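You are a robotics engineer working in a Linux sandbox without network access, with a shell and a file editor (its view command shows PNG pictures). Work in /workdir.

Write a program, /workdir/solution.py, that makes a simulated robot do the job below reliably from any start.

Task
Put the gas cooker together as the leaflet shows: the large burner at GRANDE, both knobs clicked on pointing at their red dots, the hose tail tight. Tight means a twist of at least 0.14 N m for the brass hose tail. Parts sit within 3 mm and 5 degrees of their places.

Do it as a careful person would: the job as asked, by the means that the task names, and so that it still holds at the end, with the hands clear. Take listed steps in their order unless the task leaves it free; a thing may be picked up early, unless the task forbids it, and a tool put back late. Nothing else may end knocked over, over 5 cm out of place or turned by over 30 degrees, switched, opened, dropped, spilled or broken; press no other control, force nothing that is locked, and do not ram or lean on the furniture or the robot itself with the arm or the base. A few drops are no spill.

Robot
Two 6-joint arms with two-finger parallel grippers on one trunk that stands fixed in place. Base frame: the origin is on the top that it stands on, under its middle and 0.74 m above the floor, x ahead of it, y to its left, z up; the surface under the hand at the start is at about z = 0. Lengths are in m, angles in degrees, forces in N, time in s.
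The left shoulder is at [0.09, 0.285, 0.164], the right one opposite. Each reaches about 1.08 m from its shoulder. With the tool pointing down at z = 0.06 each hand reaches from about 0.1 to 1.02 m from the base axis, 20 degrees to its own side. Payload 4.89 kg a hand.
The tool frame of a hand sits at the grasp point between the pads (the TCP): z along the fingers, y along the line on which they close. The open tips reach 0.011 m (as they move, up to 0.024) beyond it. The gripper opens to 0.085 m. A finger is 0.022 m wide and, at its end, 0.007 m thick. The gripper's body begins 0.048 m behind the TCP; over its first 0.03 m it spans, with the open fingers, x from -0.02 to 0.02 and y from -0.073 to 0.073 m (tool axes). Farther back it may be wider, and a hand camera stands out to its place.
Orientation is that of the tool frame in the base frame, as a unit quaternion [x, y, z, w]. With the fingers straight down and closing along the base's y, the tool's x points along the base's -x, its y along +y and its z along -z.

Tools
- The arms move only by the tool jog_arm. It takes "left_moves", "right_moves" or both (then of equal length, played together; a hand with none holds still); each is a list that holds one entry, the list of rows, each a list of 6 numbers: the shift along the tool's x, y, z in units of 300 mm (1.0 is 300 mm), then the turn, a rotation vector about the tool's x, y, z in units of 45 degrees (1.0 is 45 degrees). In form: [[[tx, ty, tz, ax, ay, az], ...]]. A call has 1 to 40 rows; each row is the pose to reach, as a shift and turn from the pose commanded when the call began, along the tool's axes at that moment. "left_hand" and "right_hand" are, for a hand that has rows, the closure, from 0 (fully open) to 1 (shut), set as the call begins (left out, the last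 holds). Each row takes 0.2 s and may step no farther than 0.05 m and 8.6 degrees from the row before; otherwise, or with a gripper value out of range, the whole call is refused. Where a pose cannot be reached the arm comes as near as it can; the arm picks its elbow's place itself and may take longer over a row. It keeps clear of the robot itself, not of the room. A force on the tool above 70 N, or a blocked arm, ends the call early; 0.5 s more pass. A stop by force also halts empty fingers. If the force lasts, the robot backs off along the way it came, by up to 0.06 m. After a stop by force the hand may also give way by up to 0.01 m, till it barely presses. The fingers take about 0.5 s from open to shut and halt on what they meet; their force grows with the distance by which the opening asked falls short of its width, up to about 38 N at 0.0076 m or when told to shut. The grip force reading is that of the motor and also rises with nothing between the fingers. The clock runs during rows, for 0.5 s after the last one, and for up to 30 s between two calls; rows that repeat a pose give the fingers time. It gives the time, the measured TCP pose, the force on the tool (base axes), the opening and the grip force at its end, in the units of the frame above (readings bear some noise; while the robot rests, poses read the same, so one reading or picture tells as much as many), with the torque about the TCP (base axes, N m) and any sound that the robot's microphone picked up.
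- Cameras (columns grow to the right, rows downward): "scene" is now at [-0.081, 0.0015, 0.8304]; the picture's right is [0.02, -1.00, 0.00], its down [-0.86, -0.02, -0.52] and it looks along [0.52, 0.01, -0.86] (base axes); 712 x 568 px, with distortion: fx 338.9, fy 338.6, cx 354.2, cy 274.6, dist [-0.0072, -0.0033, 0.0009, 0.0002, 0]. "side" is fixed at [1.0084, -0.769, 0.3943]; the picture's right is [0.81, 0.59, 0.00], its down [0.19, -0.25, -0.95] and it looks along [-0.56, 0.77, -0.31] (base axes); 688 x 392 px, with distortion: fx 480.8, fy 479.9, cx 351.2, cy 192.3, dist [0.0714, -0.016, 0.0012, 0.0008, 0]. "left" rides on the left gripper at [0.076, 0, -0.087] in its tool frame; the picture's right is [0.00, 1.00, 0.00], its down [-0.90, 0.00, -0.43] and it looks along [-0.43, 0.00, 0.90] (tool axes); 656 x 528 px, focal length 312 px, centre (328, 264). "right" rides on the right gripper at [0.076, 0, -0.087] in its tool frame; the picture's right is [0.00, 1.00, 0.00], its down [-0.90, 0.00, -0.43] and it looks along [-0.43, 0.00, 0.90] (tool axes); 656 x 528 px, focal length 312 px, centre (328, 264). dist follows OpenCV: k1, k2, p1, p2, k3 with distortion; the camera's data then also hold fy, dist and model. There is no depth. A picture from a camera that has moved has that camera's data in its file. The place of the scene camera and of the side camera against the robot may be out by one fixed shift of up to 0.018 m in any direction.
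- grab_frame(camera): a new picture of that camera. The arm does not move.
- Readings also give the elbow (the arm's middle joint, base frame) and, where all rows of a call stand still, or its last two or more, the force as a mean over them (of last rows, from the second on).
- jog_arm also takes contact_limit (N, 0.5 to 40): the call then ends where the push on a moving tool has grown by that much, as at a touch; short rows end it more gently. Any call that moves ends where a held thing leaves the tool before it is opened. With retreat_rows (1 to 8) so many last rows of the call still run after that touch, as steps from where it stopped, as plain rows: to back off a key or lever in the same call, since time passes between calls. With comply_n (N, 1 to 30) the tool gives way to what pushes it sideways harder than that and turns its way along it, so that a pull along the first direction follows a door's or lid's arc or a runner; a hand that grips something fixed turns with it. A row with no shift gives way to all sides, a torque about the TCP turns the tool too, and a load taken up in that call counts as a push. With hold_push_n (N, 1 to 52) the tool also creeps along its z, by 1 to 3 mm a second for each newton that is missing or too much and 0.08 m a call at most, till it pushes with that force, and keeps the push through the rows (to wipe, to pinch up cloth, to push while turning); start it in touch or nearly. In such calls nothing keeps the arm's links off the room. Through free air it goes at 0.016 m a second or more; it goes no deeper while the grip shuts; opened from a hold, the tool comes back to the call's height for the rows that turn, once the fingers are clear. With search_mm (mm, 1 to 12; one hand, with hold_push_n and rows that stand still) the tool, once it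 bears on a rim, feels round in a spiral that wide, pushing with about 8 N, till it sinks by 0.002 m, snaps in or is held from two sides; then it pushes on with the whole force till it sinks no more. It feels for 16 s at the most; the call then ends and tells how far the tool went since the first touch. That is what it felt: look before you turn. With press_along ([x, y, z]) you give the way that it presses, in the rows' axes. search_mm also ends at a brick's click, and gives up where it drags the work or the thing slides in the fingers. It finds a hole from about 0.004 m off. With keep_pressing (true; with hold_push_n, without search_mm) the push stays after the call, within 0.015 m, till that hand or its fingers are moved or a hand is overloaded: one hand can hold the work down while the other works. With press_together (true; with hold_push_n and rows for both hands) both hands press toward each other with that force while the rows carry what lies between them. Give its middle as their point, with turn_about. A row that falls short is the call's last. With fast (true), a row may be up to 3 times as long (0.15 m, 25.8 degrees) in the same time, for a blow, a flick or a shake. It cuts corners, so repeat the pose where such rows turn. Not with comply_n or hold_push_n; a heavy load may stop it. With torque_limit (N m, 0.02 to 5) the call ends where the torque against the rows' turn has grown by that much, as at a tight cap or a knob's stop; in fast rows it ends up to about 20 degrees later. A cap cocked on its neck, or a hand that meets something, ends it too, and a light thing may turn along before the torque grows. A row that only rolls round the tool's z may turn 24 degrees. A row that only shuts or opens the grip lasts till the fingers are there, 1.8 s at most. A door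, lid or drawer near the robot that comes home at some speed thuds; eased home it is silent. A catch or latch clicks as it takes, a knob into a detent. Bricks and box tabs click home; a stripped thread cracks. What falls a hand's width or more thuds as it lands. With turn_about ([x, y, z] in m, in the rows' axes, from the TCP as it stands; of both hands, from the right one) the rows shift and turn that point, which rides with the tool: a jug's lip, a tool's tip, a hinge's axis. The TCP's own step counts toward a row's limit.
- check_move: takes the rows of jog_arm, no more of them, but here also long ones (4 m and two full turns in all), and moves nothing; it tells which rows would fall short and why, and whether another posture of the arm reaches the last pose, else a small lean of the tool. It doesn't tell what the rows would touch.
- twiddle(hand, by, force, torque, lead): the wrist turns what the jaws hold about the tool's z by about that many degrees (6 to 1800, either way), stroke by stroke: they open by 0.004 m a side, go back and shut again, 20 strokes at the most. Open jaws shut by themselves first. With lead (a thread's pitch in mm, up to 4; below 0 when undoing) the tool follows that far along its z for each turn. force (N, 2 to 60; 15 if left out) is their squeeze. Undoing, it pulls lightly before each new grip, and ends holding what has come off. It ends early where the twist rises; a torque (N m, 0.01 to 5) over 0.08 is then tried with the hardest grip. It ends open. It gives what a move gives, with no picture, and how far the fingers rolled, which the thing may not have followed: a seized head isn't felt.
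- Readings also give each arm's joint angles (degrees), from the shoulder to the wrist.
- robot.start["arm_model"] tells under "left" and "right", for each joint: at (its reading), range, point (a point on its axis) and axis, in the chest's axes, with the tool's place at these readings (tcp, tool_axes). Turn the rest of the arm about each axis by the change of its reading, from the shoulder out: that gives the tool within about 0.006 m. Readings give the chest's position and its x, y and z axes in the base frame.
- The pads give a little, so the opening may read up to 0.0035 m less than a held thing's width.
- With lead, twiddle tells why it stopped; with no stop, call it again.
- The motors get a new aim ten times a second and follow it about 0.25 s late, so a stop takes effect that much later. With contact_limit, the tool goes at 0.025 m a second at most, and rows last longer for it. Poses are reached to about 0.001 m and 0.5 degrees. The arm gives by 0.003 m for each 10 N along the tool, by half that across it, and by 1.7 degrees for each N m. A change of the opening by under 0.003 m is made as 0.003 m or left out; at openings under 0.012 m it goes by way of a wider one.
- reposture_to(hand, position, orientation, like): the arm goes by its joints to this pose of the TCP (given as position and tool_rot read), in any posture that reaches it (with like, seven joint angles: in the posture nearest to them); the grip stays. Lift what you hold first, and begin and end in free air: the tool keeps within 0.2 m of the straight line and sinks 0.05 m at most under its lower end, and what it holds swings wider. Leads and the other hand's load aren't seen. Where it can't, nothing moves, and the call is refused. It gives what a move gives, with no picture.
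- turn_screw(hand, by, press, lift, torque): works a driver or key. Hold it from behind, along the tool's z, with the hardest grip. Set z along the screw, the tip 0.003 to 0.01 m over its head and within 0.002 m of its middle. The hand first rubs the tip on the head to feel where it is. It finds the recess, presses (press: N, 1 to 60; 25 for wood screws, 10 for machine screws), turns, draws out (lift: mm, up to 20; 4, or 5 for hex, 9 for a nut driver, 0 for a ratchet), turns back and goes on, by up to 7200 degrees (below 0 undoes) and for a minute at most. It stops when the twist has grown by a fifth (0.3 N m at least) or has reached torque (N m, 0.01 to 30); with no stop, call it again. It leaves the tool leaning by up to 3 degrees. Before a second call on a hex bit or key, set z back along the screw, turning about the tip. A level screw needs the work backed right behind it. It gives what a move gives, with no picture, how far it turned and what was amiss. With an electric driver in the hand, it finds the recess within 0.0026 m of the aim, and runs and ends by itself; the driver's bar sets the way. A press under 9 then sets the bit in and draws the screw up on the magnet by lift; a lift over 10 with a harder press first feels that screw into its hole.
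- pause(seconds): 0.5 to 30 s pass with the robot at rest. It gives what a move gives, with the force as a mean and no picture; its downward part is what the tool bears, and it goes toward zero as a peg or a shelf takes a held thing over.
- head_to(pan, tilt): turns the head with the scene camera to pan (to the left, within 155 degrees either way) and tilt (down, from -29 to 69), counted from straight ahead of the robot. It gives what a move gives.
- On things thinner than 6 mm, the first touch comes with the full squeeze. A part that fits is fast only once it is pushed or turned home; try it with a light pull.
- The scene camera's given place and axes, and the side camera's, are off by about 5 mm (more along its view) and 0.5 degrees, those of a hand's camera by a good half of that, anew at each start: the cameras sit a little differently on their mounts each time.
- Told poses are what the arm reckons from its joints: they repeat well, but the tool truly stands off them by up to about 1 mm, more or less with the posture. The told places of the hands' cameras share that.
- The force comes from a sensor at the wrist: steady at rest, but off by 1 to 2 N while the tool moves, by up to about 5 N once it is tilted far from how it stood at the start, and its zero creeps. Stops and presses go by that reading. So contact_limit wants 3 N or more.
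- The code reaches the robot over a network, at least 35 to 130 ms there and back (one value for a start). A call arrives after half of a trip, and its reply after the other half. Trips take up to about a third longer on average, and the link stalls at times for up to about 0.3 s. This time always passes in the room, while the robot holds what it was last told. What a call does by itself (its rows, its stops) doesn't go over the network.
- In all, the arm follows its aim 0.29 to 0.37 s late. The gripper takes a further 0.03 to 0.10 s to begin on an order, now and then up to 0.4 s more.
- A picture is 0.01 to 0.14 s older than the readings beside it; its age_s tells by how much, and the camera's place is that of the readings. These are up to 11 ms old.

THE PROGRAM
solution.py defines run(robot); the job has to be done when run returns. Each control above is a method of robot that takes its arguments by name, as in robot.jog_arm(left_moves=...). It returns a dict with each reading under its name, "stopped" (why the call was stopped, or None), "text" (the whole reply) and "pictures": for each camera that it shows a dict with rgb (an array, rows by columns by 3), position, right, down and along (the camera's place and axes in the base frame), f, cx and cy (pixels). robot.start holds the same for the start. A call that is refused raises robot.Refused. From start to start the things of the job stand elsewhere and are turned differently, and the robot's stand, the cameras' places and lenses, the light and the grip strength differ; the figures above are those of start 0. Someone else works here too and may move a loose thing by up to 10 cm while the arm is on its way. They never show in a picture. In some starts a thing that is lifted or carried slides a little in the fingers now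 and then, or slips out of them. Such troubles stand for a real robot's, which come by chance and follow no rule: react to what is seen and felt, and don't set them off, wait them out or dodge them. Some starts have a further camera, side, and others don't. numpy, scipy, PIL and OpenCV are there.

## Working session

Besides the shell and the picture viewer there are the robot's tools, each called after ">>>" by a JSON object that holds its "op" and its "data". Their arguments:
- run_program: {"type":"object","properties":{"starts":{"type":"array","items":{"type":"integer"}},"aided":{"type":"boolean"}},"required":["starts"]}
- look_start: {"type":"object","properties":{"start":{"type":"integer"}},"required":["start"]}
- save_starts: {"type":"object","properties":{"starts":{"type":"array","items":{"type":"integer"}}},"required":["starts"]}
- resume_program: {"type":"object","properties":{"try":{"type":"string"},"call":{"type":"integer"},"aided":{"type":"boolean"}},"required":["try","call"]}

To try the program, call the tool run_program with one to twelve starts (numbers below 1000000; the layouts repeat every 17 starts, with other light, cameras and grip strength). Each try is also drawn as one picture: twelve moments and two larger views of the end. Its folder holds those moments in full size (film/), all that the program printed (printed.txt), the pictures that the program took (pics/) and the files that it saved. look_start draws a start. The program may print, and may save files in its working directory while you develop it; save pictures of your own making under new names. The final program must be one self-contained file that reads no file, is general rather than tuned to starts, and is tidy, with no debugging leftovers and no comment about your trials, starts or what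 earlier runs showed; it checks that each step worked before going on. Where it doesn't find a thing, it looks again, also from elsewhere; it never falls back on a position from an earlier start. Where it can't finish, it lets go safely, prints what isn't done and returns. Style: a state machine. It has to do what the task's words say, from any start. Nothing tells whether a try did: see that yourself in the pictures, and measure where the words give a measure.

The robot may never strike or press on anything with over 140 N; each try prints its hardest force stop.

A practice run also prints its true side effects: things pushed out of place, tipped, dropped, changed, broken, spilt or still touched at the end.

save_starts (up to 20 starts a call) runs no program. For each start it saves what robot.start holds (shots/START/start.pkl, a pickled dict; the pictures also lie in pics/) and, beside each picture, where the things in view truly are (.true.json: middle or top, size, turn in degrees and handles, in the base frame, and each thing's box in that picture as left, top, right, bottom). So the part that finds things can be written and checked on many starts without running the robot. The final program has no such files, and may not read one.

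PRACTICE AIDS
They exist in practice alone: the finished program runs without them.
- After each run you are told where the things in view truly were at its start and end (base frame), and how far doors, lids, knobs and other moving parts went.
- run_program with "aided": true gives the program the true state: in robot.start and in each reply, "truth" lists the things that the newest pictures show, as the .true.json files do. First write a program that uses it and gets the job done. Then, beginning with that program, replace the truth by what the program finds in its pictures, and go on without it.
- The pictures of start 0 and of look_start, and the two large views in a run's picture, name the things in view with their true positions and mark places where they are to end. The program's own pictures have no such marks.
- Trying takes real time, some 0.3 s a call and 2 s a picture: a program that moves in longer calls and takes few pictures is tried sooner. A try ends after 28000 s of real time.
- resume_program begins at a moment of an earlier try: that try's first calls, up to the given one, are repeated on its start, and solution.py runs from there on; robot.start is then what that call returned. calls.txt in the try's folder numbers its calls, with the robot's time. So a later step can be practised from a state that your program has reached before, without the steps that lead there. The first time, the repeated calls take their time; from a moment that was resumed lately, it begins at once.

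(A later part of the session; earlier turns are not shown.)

```bash
cd /workdir && ls && wc -l src/*.py && cat build.sh && cat src/1_geometry.py src/2_shapes.py
```

```text
__pycache__
ba0.py
build.sh
cal0R.npy
dev.py
devwrap.py
ed.py
explib.py
fake.py
fakeall.sh
hook_drop.py
hook_room.py
hook_t2.py
hook_tail.py
kin0.py
mount0.pkl
mount1.pkl
parts0.pkl
parts1.pkl
parts2.pkl
pics
runs
rz.py
shots
slips.py
solution.py
src
start0
summ.py
t1.py
t10.py
t11.py
t12.py
t13.py
t14.py
t15.py
t16.py
t17.py
t2.py
t3.py
t4.py
t5.py
t6.py
t7.py
t8.py
t9.py
tools.py
tumbled.pkl
tune.py
view
vis0.py
  188 src/1_geometry.py
  132 src/2_shapes.py
  269 src/3_vision.py
  173 src/4_arms.py
  100 src/5_parts.py
  231 src/6_scene.py
  272 src/7_motion.py
  436 src/8_task.py
 1801 total
#!/bin/bash
# usage: build.sh [final | hookfile]
cd /workdir
cat src/[0-9]_*.py | cat -s | python3 -c "
import sys,re
s=sys.stdin.read()
s=re.sub(r'\n+(?=(def |class |@|# -----))', '\n\n\n', s)
s=re.sub(r'(\n@[^\n]*)\n+', r'\1\n', s)
s=re.sub(r'(\n# -----[^\n]*)\n+', r'\1\n\n', s)
s=re.sub(r'(\n(?:    [^\n]*))\n\n(?=[A-Z_]+(?:, [A-Z_]+)* = )', r'\1\n\n\n', s)
sys.stdout.write(s.rstrip()+'\n')" > solution.py
if [ "$1" != final ]; then cat devwrap.py >> solution.py; [ -n "$1" ] && cat "$1" >> solution.py; fi
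python3 -m py_compile solution.py && wc -l solution.py
"""Put the two-burner gas cooker together in the order of its leaflet.

Lengths are in mm and angles in degrees, except where they pass to or from the robot.
A pose is a 4 x 4 matrix. A part's own frame has z along its axis and its origin at its foot.
"""
import enum
import functools
import itertools
from dataclasses import dataclass, field

import cv2
import numpy as np
from numpy.linalg import inv, norm
from scipy.spatial.transform import Rotation


# ---------------------------------------------------------------- poses and solids

def shift(x=0.0, y=0.0, z=0.0):
    pose = np.eye(4)
    pose[:3, 3] = x, y, z
    return pose


def turn(x=0.0, y=0.0, z=0.0):
    """A turn by the rotation vector (x, y, z)."""
    pose = np.eye(4)
    pose[:3, :3] = cv2.Rodrigues(np.radians([x, y, z]))[0]
    return pose


def step(six):
    return shift(*six[:3]) @ turn(*six[3:])


def step_between(start, end):
    """The shift and rotation vector that lead from one pose to another, in the axes of the first."""
    change = inv(start) @ end
    return np.r_[change[:3, 3], Rotation.from_matrix(change[:3, :3]).as_rotvec(degrees=True)]


def line(start, end, spacing=8.0):
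    """Poses in close steps on the straight way from one pose to another."""
    change = step_between(start, end)
    count = int(np.ceil(max(norm(change[:3]) / spacing, norm(change[3:]) / 2) - 0.001))
    return [start @ step(change * k / count) for k in range(1, count + 1)]


def carried(pose, points):
    return points @ pose[:3, :3].T + pose[:3, 3]


def yaw_of(pose):
    return np.degrees(np.arctan2(pose[1, 0] - pose[0, 1], pose[0, 0] + pose[1, 1]))


def tilt_of(pose):
    return np.degrees(np.arccos(np.clip(pose[2, 2], -1, 1)))


def levelled(pose):
    return shift(*pose[:3, 3]) @ turn(z=yaw_of(pose))


def apart(first, second):
    return norm(first[:3, 3] - second[:3, 3])


def wrapped(angle, period=360):
    return (angle + period / 2) % period - period / 2


class Box:
    """A box between the given limits along the axes of a pose."""

    def __init__(self, x, y, z, pose=np.eye(4)):
        limits = np.sort(np.array([x, y, z], float))
        self.half = (limits[:, 1] - limits[:, 0]) / 2
        self.pose = pose @ shift(*limits.mean(1))
        self.inward = inv(self.pose)

    def distance(self, points):
        over = np.abs(carried(self.inward, points)) - self.half
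        x, y, z = np.moveaxis(over, -1, 0)
        outside = np.maximum(x, 0) ** 2 + np.maximum(y, 0) ** 2 + np.maximum(z, 0) ** 2
        return np.sqrt(outside) + np.minimum(np.maximum(np.maximum(x, y), z), 0)

    def skin(self, spacing):
        """Points all over the surface."""
        axes = [np.linspace(-half, half, int(np.ceil(2 * half / spacing)) + 1) for half in self.half]
        points = np.array(list(itertools.product(*axes)))
        return carried(self.pose, points[np.isclose(np.abs(points), self.half).any(1)])


class Lathe:
    """A solid of revolution about an upright axis, given by its outline of (radius, height) corners."""

    CELL = 0.125
    MARGIN = 8.0

    def __init__(self, outline, at=(0, 0)):
        outline = np.array(outline, float)
        self.at = at
        self.low = np.array([-self.MARGIN, outline[:, 1].min() - self.MARGIN])
        self.high = outline.max(0) + self.MARGIN
        outline[outline[:, 0] == 0, 0] = -self.MARGIN
        filled = np.zeros(((self.high - self.low) / self.CELL).astype(int)[::-1] + 2, np.uint8)
        cv2.fillPoly(filled, [np.round((outline - self.low) / self.CELL).astype(np.int32)], 1)
        outside, inside = (cv2.distanceTransform(mask, cv2.DIST_L2, 0) for mask in (1 - filled, filled))
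        self.table = (outside - np.maximum(inside - 1, 0)) * self.CELL

    def distance(self, points):
        r, z = np.hypot(points[..., 0] - self.at[0], points[..., 1] - self.at[1]), points[..., 2]
        near_r, near_z = np.minimum(r, self.high[0]), np.clip(z, self.low[1], self.high[1])
        rows = ((near_z - self.low[1]) / self.CELL + 0.5).astype(int)
        columns = ((near_r - self.low[0]) / self.CELL + 0.5).astype(int)
        return self.table[rows, columns] + np.hypot(r - near_r, z - near_z)


def circle(r, z, at=(0, 0), spacing=2.5):
    """Edge points of a level circle, each row a place and a direction."""
    angle = np.linspace(0, 2 * np.pi, int(np.clip(2 * np.pi * r / spacing, 16, 80)), endpoint=False)
    cos, sin, zero = np.cos(angle), np.sin(angle), 0 * angle
    return np.c_[at[0] + r * cos, at[1] + r * sin, z + zero, -sin, cos, zero]


def segment(start, end, spacing=2.5):
    """Edge points of a straight line, each row a place and a direction."""
    start, end = np.array(start, float), np.array(end, float)
    count = max(2, round(norm(end - start) / spacing))
    places = start + (end - start) * (np.arange(count)[:, None] + 0.5) / count
    return np.c_[places, np.tile((end - start) / norm(end - start), (count, 1))]


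def frame(x, y, z, spacing=2.5, corner=0.0):
    """Edge points of a level rectangle, without its corners."""
    lengthwise = [segment((x[0] + corner, side, z), (x[1] - corner, side, z), spacing) for side in y]
    crosswise = [segment((side, y[0] + corner, z), (side, y[1] - corner, z), spacing) for side in x]
    return np.vstack(lengthwise + crosswise)


def flanks(r, z, spacing=2.5):
    """Edge points of lines all round an upright cylinder, between two heights."""
    return np.vstack([segment((x, y, z[0]), (x, y, z[1]), spacing) for x, y, _ in dots(r, 0, int(7 * np.sqrt(r)))])


def moved(pose, edges):
    return np.c_[carried(pose, edges[:, :3]), edges[:, 3:] @ pose[:3, :3].T]


def dots(r, z, count=8, at=(0, 0)):
    angle = np.linspace(0, 2 * np.pi, count, endpoint=False)
    return np.c_[at[0] + r * np.cos(angle), at[1] + r * np.sin(angle), z + 0 * angle]


class Shape:
    """What a kind of thing fills (solids) and how it looks (edges, and spots of known colours).

    The outline holds rounded edges, which show only against the background.
    """

    def __init__(self, solids, edges=(), spots=(), period=0, outline=np.empty((0, 6)), clarity=1.0):
        self.solids = solids
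        self.edges = np.vstack([outline, *edges])
        self.rounded = np.arange(len(self.edges)) < len(outline)
        self.spots = [(colour, np.array(points, float)) for colour, points in spots]
        self.period = period  # the least turn about z that shows no change; 0 for a round thing
        self.clarity = clarity  # less than 1 where glints spoil its looks
        self.size = norm(self.edges[:, :3], axis=1).max(initial=0)
        self.hull = self.edges[~self.rounded, :3][::2]
        self.middle = np.array([0, 0, self.edges[:, 2].max(initial=0) / 2])

    def distance(self, points):
        return np.min([solid.distance(points) for solid in self.solids], axis=0)


@dataclass(eq=False)
class Thing:
    shape: Shape
    pose: np.ndarray = None

    def distance(self, points):
        return self.shape.distance(carried(inv(self.pose), points))

    @property
    def middle(self):
        return carried(self.pose, self.shape.middle)


# ---------------------------------------------------------------- the things of the job

PLATE_TOP = 66.0
TRAY_FLOOR = 4.0
GRANDE, CHICO = -1, 1  # the side of the cooker's x on which each burner lies
SOCKET = {side: (88.0 * side, 26.0) for side in (GRANDE, CHICO)}
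SPINDLE = {side: (45.0 * side, -82.0) for side in (GRANDE, CHICO)}
RED_DOT = {side: (45.0 * side, -59.1) for side in (GRANDE, CHICO)}
INLET = (130.0, 134.0)
BOARD = shift(z=3) @ turn(y=-120)  # the leaflet's board: x runs up its slope, z into it
BOARD_LENGTH = 302.0
QUARTERS = [turn(z=angle) for angle in (45, 135, 225, 315)]


def cooker_shape():
    solids = [Box((-180, 180), (-110, 110), (0, 59.5)), Box((-174, 174), (-104, 104), (0, PLATE_TOP)),
              Box((125, 135), (110, 139), (30, 60)),
              Lathe([(0, 60), (9.5, 60), (9.5, 67.4), (6, 68), (6, 76), (4.9, 78), (0, 78)], INLET)]
    edges = [circle(9.45, 67.4, INLET, 1.5), circle(6, 76, INLET, 1.5), circle(4.9, 78, INLET, 1.5)]
    for side, bore in ((GRANDE, 13.95), (CHICO, 10.95)):
        solids.append(Lathe([(bore - 1.55, 60), (19, 60), (19, 73.2), (18.3, 74), (bore, 74),
                             (bore - 1.55, 72.3)], SOCKET[side]))
        solids.append(Lathe([(0, 60), (3, 60), (3, 77.9), (2, 79.3), (0, 79.3)], SPINDLE[side]))
        edges += [circle(19, 73.2, SOCKET[side]), circle(bore, 74, SOCKET[side]),
                  circle(bore - 1.55, 72.3, SOCKET[side]), circle(2.93, 66.4, SOCKET[side]),
                  circle(2.86, 66.2, RED_DOT[side]), circle(2.94, 77.9, SPINDLE[side])]
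    spots = [("white", list(itertools.product((-165, -110, 0, 110, 165), (-95, -45, 95), [PLATE_TOP]))),
             ("brass", dots(6.5, 68, 6, INLET))]
    return Shape(solids, edges, spots, period=360, outline=frame((-180, 180), (-110, 110), 59.7, spacing=7, corner=14))


def tray_shape():
    solids = [Box((-165, 165), (-115, 115), (0, TRAY_FLOOR))]
    for side in (-1, 1):
        solids += [Box((-165, 165), (111 * side, 115 * side), (0, 13)),
                   Box((161 * side, 165 * side), (-115, 115), (0, 13))]
    spots = [("teal", frame((-155, 155), (-105, 105), TRAY_FLOOR, spacing=45)[:, :3])]
    return Shape(solids, [frame((-165, 165), (-115, 115), 12, spacing=7, corner=12)], spots, period=180)


def leaflet_shape():
    """The leaning board on its stand, facing along x, with the origin under the middle of its lower edge."""
    solids = [Box((0, BOARD_LENGTH), (-210, 210), (0, 3), BOARD), Box((-193, 0), (-210, 210), (0, 3))]
    outline = frame((0, BOARD_LENGTH), (-211, 211), 0, spacing=8)
    margin = frame((3, BOARD_LENGTH - 3), (-207, 207), 0, spacing=30)[:, :3]
    return Shape(solids, [moved(BOARD, outline)], [("white", carried(BOARD, margin))], period=360)


def dish_shape():
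    outline = [(19.7, 0), (49, 0), (52, 3), (52, 12), (49, 12), (49, 5), (46, 2), (19.7, 2)]
    edges = [circle(52.05, 11.9), circle(48.95, 11.9), circle(45.85, 2), circle(19.7, 1.8), circle(49, 0, spacing=6)]
    return Shape([Lathe(outline)], edges, [("steel", np.vstack([dots(r, z) for r in (27, 42) for z in (0, 2)]))])


def head_shape(r):
    outline = [(0, 0), (r * 0.45, 0), (r * 0.45, 7), (r, 12), (r, 23), (r - 4, 23), (r - 5, 22), (r - 5, 16), (0, 16)]
    edges = [circle(r, 23), circle(r - 4, 23), circle(r - 5.1, 21.9), circle(r, 11.8), circle(r * 0.45, 0)]
    spots = np.r_[dots(r - 2.5, 23), dots(r - 8, 19), dots(r - 3, 11), dots(r * 0.45, 3)]
    return Shape([Lathe(outline)], edges, [("steel", spots)], outline=flanks(r, (13, 22), 4))


def ring_shape(r):
    outline = [(r - 10, 0), (r - 5.5, 0), (r - 5.5, 6), (r, 6), (r, 14.2), (r - 1, 15), (r - 9, 15),
               (r - 10.1, 13.6)]
    edges = [circle(r, 14.2), circle(r - 9, 15), circle(r - 10.1, 13.6), circle(r, 6.1), circle(r - 5.5, 0), circle(r - 10, 0)]
    return Shape([Lathe(outline)], edges, [("brass", np.r_[dots(r - 4.5, 15, 12), dots(r - 2.5, 6), dots(r - 7.5, 0)])])


def cap_shape(r):
    outline = [(0, 0), (r - 12, 0), (r - 12, 6), (r, 6), (r, 12.2), (r * 0.6, 13.4), (0, 14)]
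    edges = [circle(r, 12.25), circle(r, 5.85), circle(r - 12, 0)]
    spots = np.r_[dots(r - 4, 13, 12), dots(r * 0.4, 14, 6), dots(r - 4, 6, 12), dots(r * 0.3, 0, 6)]
    return Shape([Lathe(outline)], edges, [("black", spots)])


def support_shape():
    """The pan support, turned as it stands on the cooker: its arms lie on the diagonals."""
    solids = [Lathe([(53.5, 0), (60, 0), (60, 7), (53.5, 7)])]
    edges = [circle(59.6, 6.8), circle(53.55, 6.6), circle(60, 0), circle(53.45, 1.5)]
    spots = [dots(56.7, 7, 16), dots(56.7, 0, 16)]
    for quarter in QUARTERS:
        solids += [Box((54, 63), (-2.5, 2.5), (0, 46), quarter), Box((30, 70), (-2.3, 2.3), (45, 53), quarter)]
        edges += [moved(quarter, segment((32, y, z), (68, y, z))) for y in (-2.5, 2.5) for z in (45.2, 52.8)]
        spots += [carried(quarter, segment((32, 0, z), (68, 0, z), 9)[:, :3]) for z in (45, 53)]
    return Shape(solids, edges, [("black", np.vstack(spots))], period=90)


def knob_shape():
    """The knob, with its white mark toward +y."""
    solids = [Lathe([(0, 0), (16, 0), (16, 7), (7, 10), (0, 10)]), Box((-6, 6), (-15, 15), (0, 21))]
    edges = [circle(16, 7.05), circle(15.9, 0.3), frame((-5.95, 5.95), (-15, 15), 21, 2, corner=1.5),
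             frame((-1.5, 1.5), (2.7, 14.6), 22.05, 1.5), circle(3.6, 0)]
    edges += [segment((x, y, 11), (x, y, 20)) for x in (-5.8, 5.8) for y in (-14.8, 14.8)]
    spots = [("black", np.r_[dots(11, 9, 2), [(0, -5, 22), (0, -10, 22)], dots(11, 0, 6), dots(6, 16, 2)]),
             ("bright", [(0, y, 22) for y in (5, 8, 11)])]
    return Shape(solids, edges, spots, period=360, outline=flanks(16, (1, 6)))


def tail_shape():
    outline = [(0, 0), (11.4, 0), (11.3, 12.4), (4.5, 16), (4.8, 32), (4, 37.5), (0, 37.5)]
    edges = [circle(11.4, 0, spacing=2), circle(11.2, 12.45, spacing=2), circle(4.05, 37.5, spacing=1),
             circle(2.43, 37.6, spacing=1), circle(6, 0)]
    spots = np.r_[dots(8, 14.5), dots(3.3, 37.5, 4), dots(11.4, 6), dots(4.6, 22, 6), dots(4.8, 31, 6)]
    sides = np.r_[flanks(11.3, (1, 12)), flanks(4.5, (19, 35))]
    return Shape([Lathe(outline)], edges, [("brass", spots)], outline=sides, clarity=0.6)


COOKER, TRAY, LEAFLET = cooker_shape(), tray_shape(), leaflet_shape()
DISH, SUPPORT, KNOB, TAIL = dish_shape(), support_shape(), knob_shape(), tail_shape()
BURNER_RADIUS = {GRANDE: 27, CHICO: 20}
HEAD = {side: head_shape(r) for side, r in BURNER_RADIUS.items()}
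RING = {side: ring_shape(r) for side, r in BURNER_RADIUS.items()}
CAP = {side: cap_shape(r + 1) for side, r in BURNER_RADIUS.items()}
# The robot's trunk, and with a margin the wall and its key cabinet behind the right shoulder.
ROOM = Thing(Shape([Box((-130, 40), (-45, 45), (0, 950)), Box((-600, -135), (-900, -495), (0, 1200)),
                    Box((-600, -175), (-900, -425), (640, 1200))], [segment((0, 0, 0), (0, 0, 1500), 100)]), np.eye(4))


def tip_reach(opening):
    """How far the finger tips stand out beyond the tool's origin."""
    return np.sqrt(56.8 ** 2 - (37 - (85 - opening) / 2) ** 2) - 32.8


def gripper_boxes(opening):
    """Pads first, then the fingers' links and the palm, in the tool's frame."""
    tip, half = tip_reach(opening), opening / 2
    pads = [Box((-11, 11), (half * side, (half + 7.5) * side), (tip - 38, tip)) for side in (-1, 1)]
    links = [Box((-14, 14), ((half + 2) * side, (half + 18) * side), (tip - 60, tip - 30)) for side in (-1, 1)]
    knuckles = Box((-20, 20), (-43 - 0.36 * opening, 43 + 0.36 * opening), (-100, tip - 58))
    return pads + links + [knuckles]
```

```bash
cd /workdir && cat src/3_vision.py src/4_arms.py
```

```text
# ---------------------------------------------------------------- seeing

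# Lower and upper limits of a colour's log brightness, log red / green and log blue / green,
# all against the white of the cooker.
COLOURS = {
    "white": ((-0.7, -0.12, -0.18), (0.6, 0.12, 0.22)),
    "bright": ((-0.8, -0.15, -0.2), (0.6, 0.15, 0.3)),
    "steel": ((-1.1, -0.12, -0.05), (0.4, 0.14, 0.3)),
    "black": ((-4.0, -0.2, -0.1), (-1.1, 0.25, 0.4)),
    "brass": ((-1.8, -0.1, -3.0), (0.2, 0.5, -0.7)),
    "teal": ((-1.8, -2.0, -0.1), (0.1, -0.3, 0.4)),
}
COLOUR_SOFTNESS = (0.3, 0.1, 0.15)
FEWEST_EDGES = 40
SIGHT_STEPS = np.geomspace(1.2, 330, 56)


def sampled(image, pixels, interpolation=cv2.INTER_LINEAR):
    """The image's values at an (n, m, 2) array of pixel places."""
    pixels = np.ascontiguousarray(pixels, np.float32)
    return np.concatenate([cv2.remap(image, pixels[first:first + 30000], None, interpolation,
                                     borderMode=cv2.BORDER_REPLICATE)
                           for first in range(0, len(pixels), 30000)])


def sight_lines(points, eye, steps=SIGHT_STEPS):
    """For each point a row of points on the way from it to an eye."""
    length = norm(eye - points, axis=1)[:, None]
    return points[:, None] + (eye - points)[:, None] * np.minimum(steps / length, 1)[..., None]


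def showing(thing, eye):
    """Which edges can show to an eye: none that points at it, and a rounded one only against the background."""
    shape, eye = thing.shape, carried(inv(thing.pose), eye)
    points, directions = shape.edges[:, :3], shape.edges[:, 3:]
    shown = np.abs(((eye - points) * directions).sum(1)) < 0.9 * norm(eye - points, axis=1)
    behind = sight_lines(points[shape.rounded], eye, np.array([-1.5, -3, -6, -10]))
    shown[shape.rounded] &= shape.distance(behind).min(1) > -0.3
    return shown


def features(thing, eye):
    """A few of the edges and spots that a thing turns toward an eye."""
    def facing(rows):
        return rows[thing.distance(sight_lines(rows[:, :3], eye, SIGHT_STEPS[:45:2])).min(1) > -0.3]

    edges = thing.shape.edges[showing(thing, eye)]
    spots = [(colour, facing(carried(thing.pose, points))) for colour, points in thing.shape.spots]
    return facing(moved(thing.pose, edges[::max(1, len(edges) // 110)])), [spot for spot in spots if len(spot[1])]


@dataclass
class Camera:
    """What is learnt about a hand's camera: how it sits off its told place, and how it shows white."""
    mount: np.ndarray = field(default_factory=lambda: np.eye(4))
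    white: np.ndarray = None


class View:
    """One picture of a hand's camera, with the tool's pose and the gripper's opening at that time."""

    def __init__(self, picture, camera, tool, opening):
        self.camera, self.tool = camera, tool
        self.gripper = Thing(Shape(gripper_boxes(opening)), tool)
        self.image = np.asarray(picture["rgb"], np.float32)
        self.focal, self.middle = float(picture["f"]), np.array([picture["cx"], picture["cy"]], np.float32)
        self.told = shift(*np.multiply(picture["position"], 1000))
        axes = np.transpose([picture["right"], picture["down"], picture["along"]])
        self.told[:3, :3] = Rotation.from_matrix(axes).as_matrix()
        self.maps = {}

    @property
    def pose(self):
        return self.told @ self.camera.mount

    def pixels(self, local):
        """The pixel places of points given in the camera's frame."""
        return local[..., :2] / np.maximum(local[..., 2:], 1) * self.focal + self.middle

    def across(self, local, directions):
        """The unit normals in the picture of edges given in the camera's frame."""
        along = directions[..., :2] * local[..., 2:] - local[..., :2] * directions[..., 2:]
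        return along[..., ::-1] * np.float32([-1, 1]) / (np.hypot(along[..., :1], along[..., 1:]) + 1e-6)

    def within(self, pixels):
        height, width = self.image.shape[:2]
        u, v = pixels[..., 0], pixels[..., 1]
        return (u > 4) & (u < width - 5) & (v > 4) & (v < height - 5)

    def sees(self, points, thing, others=()):
        """Which of a thing's points are in the picture, hidden neither by itself, the gripper nor others."""
        lines = sight_lines(points, self.pose[:3, 3])
        seen = self.within(self.pixels(carried(inv(self.pose), points))) & (self.gripper.distance(lines).min(1) > 1)
        for other in {thing, *others}:
            if apart(other.pose, thing.pose) < other.shape.size + thing.shape.size + 60:
                seen &= other.distance(lines).min(1) > -0.3
        return seen

    def edges_seen(self, thing, others):
        """Those of a thing's edges, in its own frame, that the picture should show."""
        edges = thing.shape.edges[showing(thing, self.pose[:3, 3])]
        return edges[self.sees(carried(thing.pose, edges[:, :3]), thing, others)]

    def edge_map(self, blur):
        """Per pixel the doubled angle of the edge there, as a vector of length 0 (no edge) to 1."""
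        if blur not in self.maps:
            smooth = cv2.GaussianBlur(np.sqrt(self.image + 8), (0, 0), blur)
            du, dv = (cv2.Sobel(smooth, cv2.CV_32F, *order) * (blur / 8) for order in ((1, 0), (0, 1)))
            uu, vv, uv = (du * du).sum(2), (dv * dv).sum(2), (du * dv).sum(2)
            self.maps[blur] = np.dstack([uu - vv, 2 * uv]) / (uu + vv + 0.12)[..., None]
        return self.maps[blur]

    def colour_map(self, colour):
        """Per pixel how well it suits a colour, from 0 to 1."""
        if colour not in self.maps:
            ratio = np.log((self.image + 4) / (self.camera.white + 4))
            tone = np.dstack([ratio[..., 1], ratio[..., 0] - ratio[..., 1], ratio[..., 2] - ratio[..., 1]])
            off = (tone - np.clip(tone, *COLOURS[colour])) / COLOUR_SOFTNESS
            self.maps[colour] = np.exp(-(off ** 2).sum(2)).astype(np.float32)
        return self.maps[colour]

    def edge_fit(self, local, directions, blur):
        normal = self.across(local, directions)
        doubled = sampled(self.edge_map(blur), self.pixels(local))
        u, v = normal[..., 0], normal[..., 1]
        return doubled[..., 0] * (u * u - v * v) + doubled[..., 1] * 2 * u * v

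    def find_edges(self, edges, span):
        """Seeks each edge within span pixels across it. Gives its place, its normal and a weight."""
        local = moved(inv(self.pose), edges)
        expected, normal = self.pixels(local[:, :3]), self.across(local[:, :3], local[:, 3:])
        offsets = np.arange(-span - 1, span + 1.01, 0.5)
        line = expected[:, None] + normal[:, None] * offsets[:, None]
        along = (normal[:, ::-1] * (-1, 1))[:, None]
        profile = sum(sampled(self.image, line + k * along, cv2.INTER_CUBIC) for k in (-1, 0, 1)) / 3
        slope = norm(profile[:, 2:] - profile[:, :-2], axis=2)
        before, here, after, offsets = slope[:, :-2], slope[:, 1:-1], slope[:, 2:], offsets[2:-2]
        merit = ((here > before) & (here >= after)) * np.sqrt(here) * np.exp(-(offsets / span) ** 2)
        best = np.arange(len(edges)), merit.argmax(1)
        before, here, after = before[best], here[best], after[best]
        offset = offsets[best[1]] + 0.25 * (before - after) / np.minimum(before - 2 * here + after, -1e-3)
        weight = (merit[best] > 0) * np.clip((here - 4) / 16, 0, 1)
        return expected + normal * np.clip(offset, -span, span)[:, None], normal, weight


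def colour_scores(spots, view, places):
    """How well the picture's colours suit the spots, shifted to each of the places."""
    inward = inv(view.pose)
    origins = carried(inward, places).astype(np.float32)[:, None]
    score = np.zeros(len(places), np.float32)
    for colour, points in spots:
        pixels = view.pixels(origins + (points @ inward[:3, :3].T).astype(np.float32))
        score += (sampled(view.colour_map(colour), pixels) * view.within(pixels)).mean(1) / len(spots)
    return score


def edge_scores(edges, view, places, blur):
    """How well the picture shows the edges, shifted to each of the places."""
    inward = inv(view.pose)
    edges = (edges.reshape(-1, 3) @ inward[:3, :3].T).reshape(-1, 6).astype(np.float32)
    local = carried(inward, places).astype(np.float32)[:, None] + edges[:, :3]
    return (view.edge_fit(local, edges[:, 3:], blur) * view.within(view.pixels(local))).mean(1)


def grid(x, y, heights, spacing):
    axes = [np.arange(low, high + spacing / 2, spacing) for low, high in (x, y)]
    return np.stack(np.meshgrid(*axes, heights), -1).reshape(-1, 3)


def scan(shape, view, places, attitudes, spacing, count=1):
    """The best distinct poses of a shape among all pairs of places (so far apart) and attitudes."""
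    eye = view.pose[:3, 3] - places.mean(0)
    blur = float(np.clip(np.round(0.6 * spacing * view.focal / norm(eye)), 1, 4))
    looks = [features(Thing(shape, attitude), eye) for attitude in attitudes]
    colour = np.array([colour_scores(spots, view, places) for _, spots in looks])
    least = max(0.15, np.sort(colour, axis=None)[-min(colour.size, 6000 * count)])
    score = np.zeros_like(colour)
    for k, (edges, _) in enumerate(looks):
        kept = colour[k] >= least
        if kept.any():
            score[k, kept] = np.sqrt(colour[k, kept]) * edge_scores(edges, view, places[kept], blur)
    poses = []
    while len(poses) < count and score.max() > 0:
        k, n = np.unravel_index(score.argmax(), score.shape)
        poses.append(shift(*places[n]) @ attitudes[k])
        score[:, norm(places[:, :2] - places[n, :2], axis=1) < 0.6 * shape.size] = 0
    return poses


def agreement(thing, views, others):
    """How well each edge in sight shows in the pictures, and how well the thing's colours suit, from 0 to 1."""
    fits, suits = [], [[] for _ in thing.shape.spots]
    for view in views:
        local = moved(inv(view.pose) @ thing.pose, view.edges_seen(thing, others))[None]
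        fits += list(view.edge_fit(local[..., :3], local[..., 3:], 1.0)[0]) if local.size else []
        for suit, (colour, points) in zip(suits, thing.shape.spots):
            points = carried(thing.pose, points)
            pixels = view.pixels(carried(inv(view.pose), points))[None]
            suit += list(sampled(view.colour_map(colour), pixels)[0, view.sees(points, thing, others)])
    if len(fits) < min(0.15 * (~thing.shape.rounded).sum(), FEWEST_EDGES) or not any(suits):
        return np.zeros(1), 0.0
    return np.array(fits), np.mean([np.mean(suit) for suit in suits if suit]) / thing.shape.clarity


def match(thing, views, others=()):
    """How well the pictures show a thing at its pose, from 0 to about 1."""
    fits, suit = agreement(thing, views, others)
    return max(fits.mean(), 0) * suit


def evidence(thing, views, others):
    """How much in the pictures speaks for a pose: every edge that shows adds to it, however faintly."""
    fits, suit = agreement(thing, views, others)
    return (fits - 0.2).sum() * suit


def refine(thing, views, slack, others=(), spans=(4, 2.5, 1.5), axes=None, mount_slack=None):
    """Moves a thing till its edges lie on those in the pictures.

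    slack tells how far it is likely to be off, as a shift and a turn in the given axes, or else its own.
    With mount_slack, the mount of the camera that took the pictures is fitted along with it.
    """
    camera, first_pose, first_mount = views[0].camera, thing.pose, views[0].camera.mount
    scale = np.r_[slack, [] if mount_slack is None else mount_slack]
    state = np.zeros(len(scale))
    axes = first_pose if axes is None else axes
    in_axes = inv(axes) @ first_pose

    def adopt(values):
        thing.pose = axes @ step((values * scale)[:6]) @ in_axes
        if mount_slack is not None:
            camera.mount = first_mount @ step((values * scale)[6:])

    def misses(values):
        adopt(values)
        return np.concatenate([((view.pixels(carried(inv(view.pose) @ thing.pose, points)) - found) * normal).sum(1)
                               for view, points, found, normal, _ in marks])

    shown = [(view, view.edges_seen(thing, others)) for view in views]
    shown = [(view, seen) for view, seen in shown if len(seen)]
    for span in np.repeat(spans, 2) if shown else ():
        marks = [(view, seen[:, :3], *view.find_edges(moved(thing.pose, seen), span)) for view, seen in shown]
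        weight, miss = np.concatenate([mark[-1] for mark in marks]), misses(state)
        slopes = np.transpose([(misses(state + 0.01 * unit) - miss) / 0.01 for unit in np.eye(len(state))])
        change = np.zeros(len(state))
        for _ in range(4):
            trust = slopes.T * (0.5 * weight / (1 + ((miss + slopes @ change) / (0.35 * span)) ** 2))
            change = -np.linalg.solve(trust @ slopes + np.eye(len(state)), trust @ miss + state)
        state = state + change
        adopt(state)


def best_fit(guesses, views, slack, others, spans, axes=None):
    """Refines each guess at a thing's pose. Gives the best one's score, and that guess."""
    for guess in guesses:
        refine(guess, views, slack, others, spans, axes)
    return max(((match(guess, views, others), guess) for guess in guesses), key=lambda fit: fit[0], default=(0.0, None))



def polish(thing, views, others):
    """The best fit of a thing, tilt and all, round about its pose. Gives the score and the fitted thing."""
    shape, middle = thing.shape, shift(*thing.shape.middle)
    turns = [*dots(0, 0, 1), *dots(12, 0, 6), *dots(24, 0, 10), *((0, 0, yaw) for yaw in range(30, shape.period, 30))]
    guesses = [Thing(shape, thing.pose @ middle @ turn(*vector) @ inv(middle)) for vector in turns]
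    slack = (3, 3, 3, 8, 8, 8 if shape.period else 0.01)
    _, best = best_fit(guesses, views, slack, others, (4, 2.5, 1.5))
    return best_fit([best], views, slack, others, (4, 2.5, 1.5))

# ---------------------------------------------------------------- the arms

DOWN = np.diag([-1.0, 1.0, -1.0, 1.0])  # the fingers straight down, closing along y
SHOULDER = np.array([60.0, -420.0, 164.0])  # of the right arm; the left is its mirror image
UPPER_ARM, FOREARM, WRIST_SIDE, WRIST_AHEAD, WRIST_TO_TOOL = 425.0, 392.0, 134.0, 100.0, 242.0
FULL_OPENING = 85.0


def balls(start, end, radius, count):
    return np.c_[np.linspace(start, end, count), np.full(count, radius)]


def housing_balls():
    """The drum at the foot of the upper arm, which swings forward when the arm turns outward."""
    return np.array([(62 * np.cos(angle), side, 62 * np.sin(angle), 6)
                     for angle in np.radians(range(0, 360, 15)) for side in (142, 172, 202)])


LINK_BALLS = [
    housing_balls(),
    np.r_[balls((0, 138, 90), (0, 138, UPPER_ARM), 58, 8), balls((0, 0, UPPER_ARM), (0, 140, UPPER_ARM), 68, 3)],
    balls((0, 7, 60), (0, 7, FOREARM), 48, 8),
    np.r_[balls((0, 50, 0), (0, WRIST_SIDE, 0), 52, 3), balls((-20, WRIST_SIDE, 0), (100, WRIST_SIDE, 0), 52, 3)],
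    np.r_[balls((0, 0, -270), (0, 0, -125), 46, 5), balls((50, 0, -108), (82, 0, -100), 28, 2)],
]


@functools.cache
def gripper_skin(opening):
    """Points on the pads, and points on the rest of the gripper."""
    boxes = gripper_boxes(opening)
    return np.vstack([box.skin(5.5) for box in boxes[:2]]), np.vstack([box.skin(16) for box in boxes[2:]])


class Trouble(Exception):
    """A step did not go as planned."""


class Dropped(Trouble):
    """The held part left the fingers."""


class Hand:
    """One arm with its gripper and camera.

    A posture is (pan, lift, elbow, pitch, swing, roll), as the right arm would take it.
    """

    def __init__(self, link, name):
        self.link, self.name = link, name
        self.side = 1 if name == "left" else -1
        self.mirror = np.diag([1.0, -self.side, 1.0, 1.0])
        self.shoulder = carried(self.mirror, SHOULDER)
        self.camera = Camera()
        self.rest = shift(330, 250 * self.side, 600) @ DOWN

    @property
    def tool(self):
        pose = shift(*np.multiply(self.link.reading[self.name + "_position"], 1000))
        pose[:3, :3] = Rotation.from_quat(self.link.reading[self.name + "_tool_rot"]).as_matrix()
        return pose

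    @property
    def opening(self):
        return float(np.clip(1000 * self.link.reading[self.name + "_width"], 0, FULL_OPENING))

    def posture(self, tool, spare=5.0):
        """The posture for a pose of the tool, or None where there is none with so many degrees to spare."""
        tool = self.mirror @ tool @ self.mirror
        x, y, z = tool[:3, 3] - WRIST_TO_TOOL * tool[:3, 2] - SHOULDER
        if np.hypot(x, y) < WRIST_SIDE + 10:
            return None
        pan = np.degrees(np.arctan2(y, x) - np.arcsin(WRIST_SIDE / np.hypot(x, y)))
        pitch, swing, roll = Rotation.from_matrix((turn(z=-pan) @ tool @ DOWN)[:3, :3]).as_euler("YXZ", degrees=True)
        ahead = np.sqrt(x * x + y * y - WRIST_SIDE ** 2) - WRIST_AHEAD * np.cos(np.radians(pitch))
        up = z + WRIST_AHEAD * np.sin(np.radians(pitch))
        reach = np.hypot(ahead, up)
        if not 150 + 3 * spare < reach < min(812 - 2 * spare, 816.9) or abs(roll) > 176 - spare or abs(swing) > 75 - spare:
            return None
        elbow = np.arccos((reach ** 2 - UPPER_ARM ** 2 - FOREARM ** 2) / (2 * UPPER_ARM * FOREARM))
        lift = np.arctan2(ahead, up) - np.arctan2(FOREARM * np.sin(elbow), UPPER_ARM + FOREARM * np.cos(elbow))
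        lift, elbow = np.degrees([lift, elbow])
        if not (-90 + spare < lift < 107 - spare and -61 + spare < lift + elbow - pitch < 268 - spare):
            return None
        return np.array([pan, lift, elbow, pitch, swing, roll])

    def frames(self, posture):
        """The poses of the housing, upper arm, forearm, wrist and tool, before they are mirrored."""
        pan, lift, elbow, pitch, swing, roll = posture
        housing = shift(*SHOULDER) @ turn(z=pan)
        upper = housing @ turn(y=lift)
        fore = upper @ shift(z=UPPER_ARM) @ turn(y=elbow)
        wrist = fore @ shift(z=FOREARM) @ turn(y=pitch - lift - elbow)
        tool = wrist @ shift(WRIST_AHEAD, WRIST_SIDE) @ turn(x=swing) @ turn(z=roll) @ DOWN @ shift(z=WRIST_TO_TOOL)
        return housing, upper, fore, wrist, tool

    def tool_at(self, posture):
        return self.mirror @ self.frames(posture)[-1] @ self.mirror

    def body(self, posture):
        """Balls (place and radius) that cover the arm and the camera."""
        return np.vstack([np.c_[carried(self.mirror @ pose, link[:, :3]), link[:, 3]]
                          for pose, link in zip(self.frames(posture), LINK_BALLS)])

    def look(self):
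        picture = self.link.robot.grab_frame(camera=self.name)["pictures"][self.name]
        return View(picture, self.camera, self.tool, self.opening)

    def jog(self, rows, opening=None, **options):
        """Plays rows (shift and turn from the present pose). Tells whether a touch ended them."""
        options[self.name + "_moves"] = [(np.array(rows) / [300, 300, 300, 45, 45, 45]).tolist()]
        if opening is not None:
            options[self.name + "_hand"] = float(np.clip(1 - opening / FULL_OPENING, 0, 1))
        reply = self.link.call("jog_arm", **options)
        stopped = reply["stopped"] or ""
        if "left the tool" in stopped:
            raise Dropped(stopped)
        feeling = options.keys() & {"contact_limit", "hold_push_n", "torque_limit"}
        if (stopped and not feeling) or "out of reach" in reply["text"]:
            raise Trouble(stopped or "a pose was out of reach")
        if not feeling and np.any(rows) and norm(reply[self.name + "_force"]) > 15:
            raise Trouble("the hand bears on something")
        return bool(stopped)

    def follow(self, path, opening=None, stride=45.0, **options):
        """Goes through a close series of poses in as few rows as will do. Tells whether a touch ended it."""
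        done = 0
        while done < len(path):
            start, rows = self.tool, [np.zeros(6)]
            ahead = [step_between(start, pose) for pose in path[done:]]
            for row, following in zip(ahead, ahead[1:] + [None]):
                done += 1
                if following is None or norm((following - rows[-1])[:3]) > stride or norm((following - rows[-1])[3:]) > 8.2:
                    rows.append(row)
                    if len(rows) > 36 or norm(row[3:]) > 150:
                        break
            settling = [] if options else rows[-1:]
            if self.jog(rows[1:] + settling, opening, **options):
                return True
        return False

    def straight(self, goal, opening=None, stride=45.0, **options):
        return self.follow(line(self.tool, goal, min(stride, 8)) or [goal], opening, stride, **options)

    def settle(self, goal, opening=None, stride=45.0, tolerance=1.2):
        """Goes straight to a pose unless it is there already, and once more if it falls short."""
        for _ in range(2):
            if norm(step_between(self.tool, goal)) > tolerance or abs((opening or self.opening) - self.opening) > 3:
                self.straight(goal, opening, stride)

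    def grip(self, opening):
        self.jog(np.zeros((3, 6)), opening)

    def press(self, force, rows=5, **options):
        """Pushes straight down with a force."""
        self.jog(np.zeros((rows, 6)), hold_push_n=force, press_along=(-self.tool[2, :3]).tolist(), **options)


class Link:
    """The robot, with its newest readings and the sounds that it has heard."""

    def __init__(self, robot):
        self.robot, self.reading, self.sounds = robot, robot.start, []

    def call(self, control, **arguments):
        try:
            self.reading = getattr(self.robot, control)(**arguments)
        except self.robot.Refused as refusal:
            raise Trouble(f"the robot refused: {refusal}") from refusal
        self.sounds += [line for line in self.reading["text"].split("\n") if line.startswith("heard")]
        return self.reading
```

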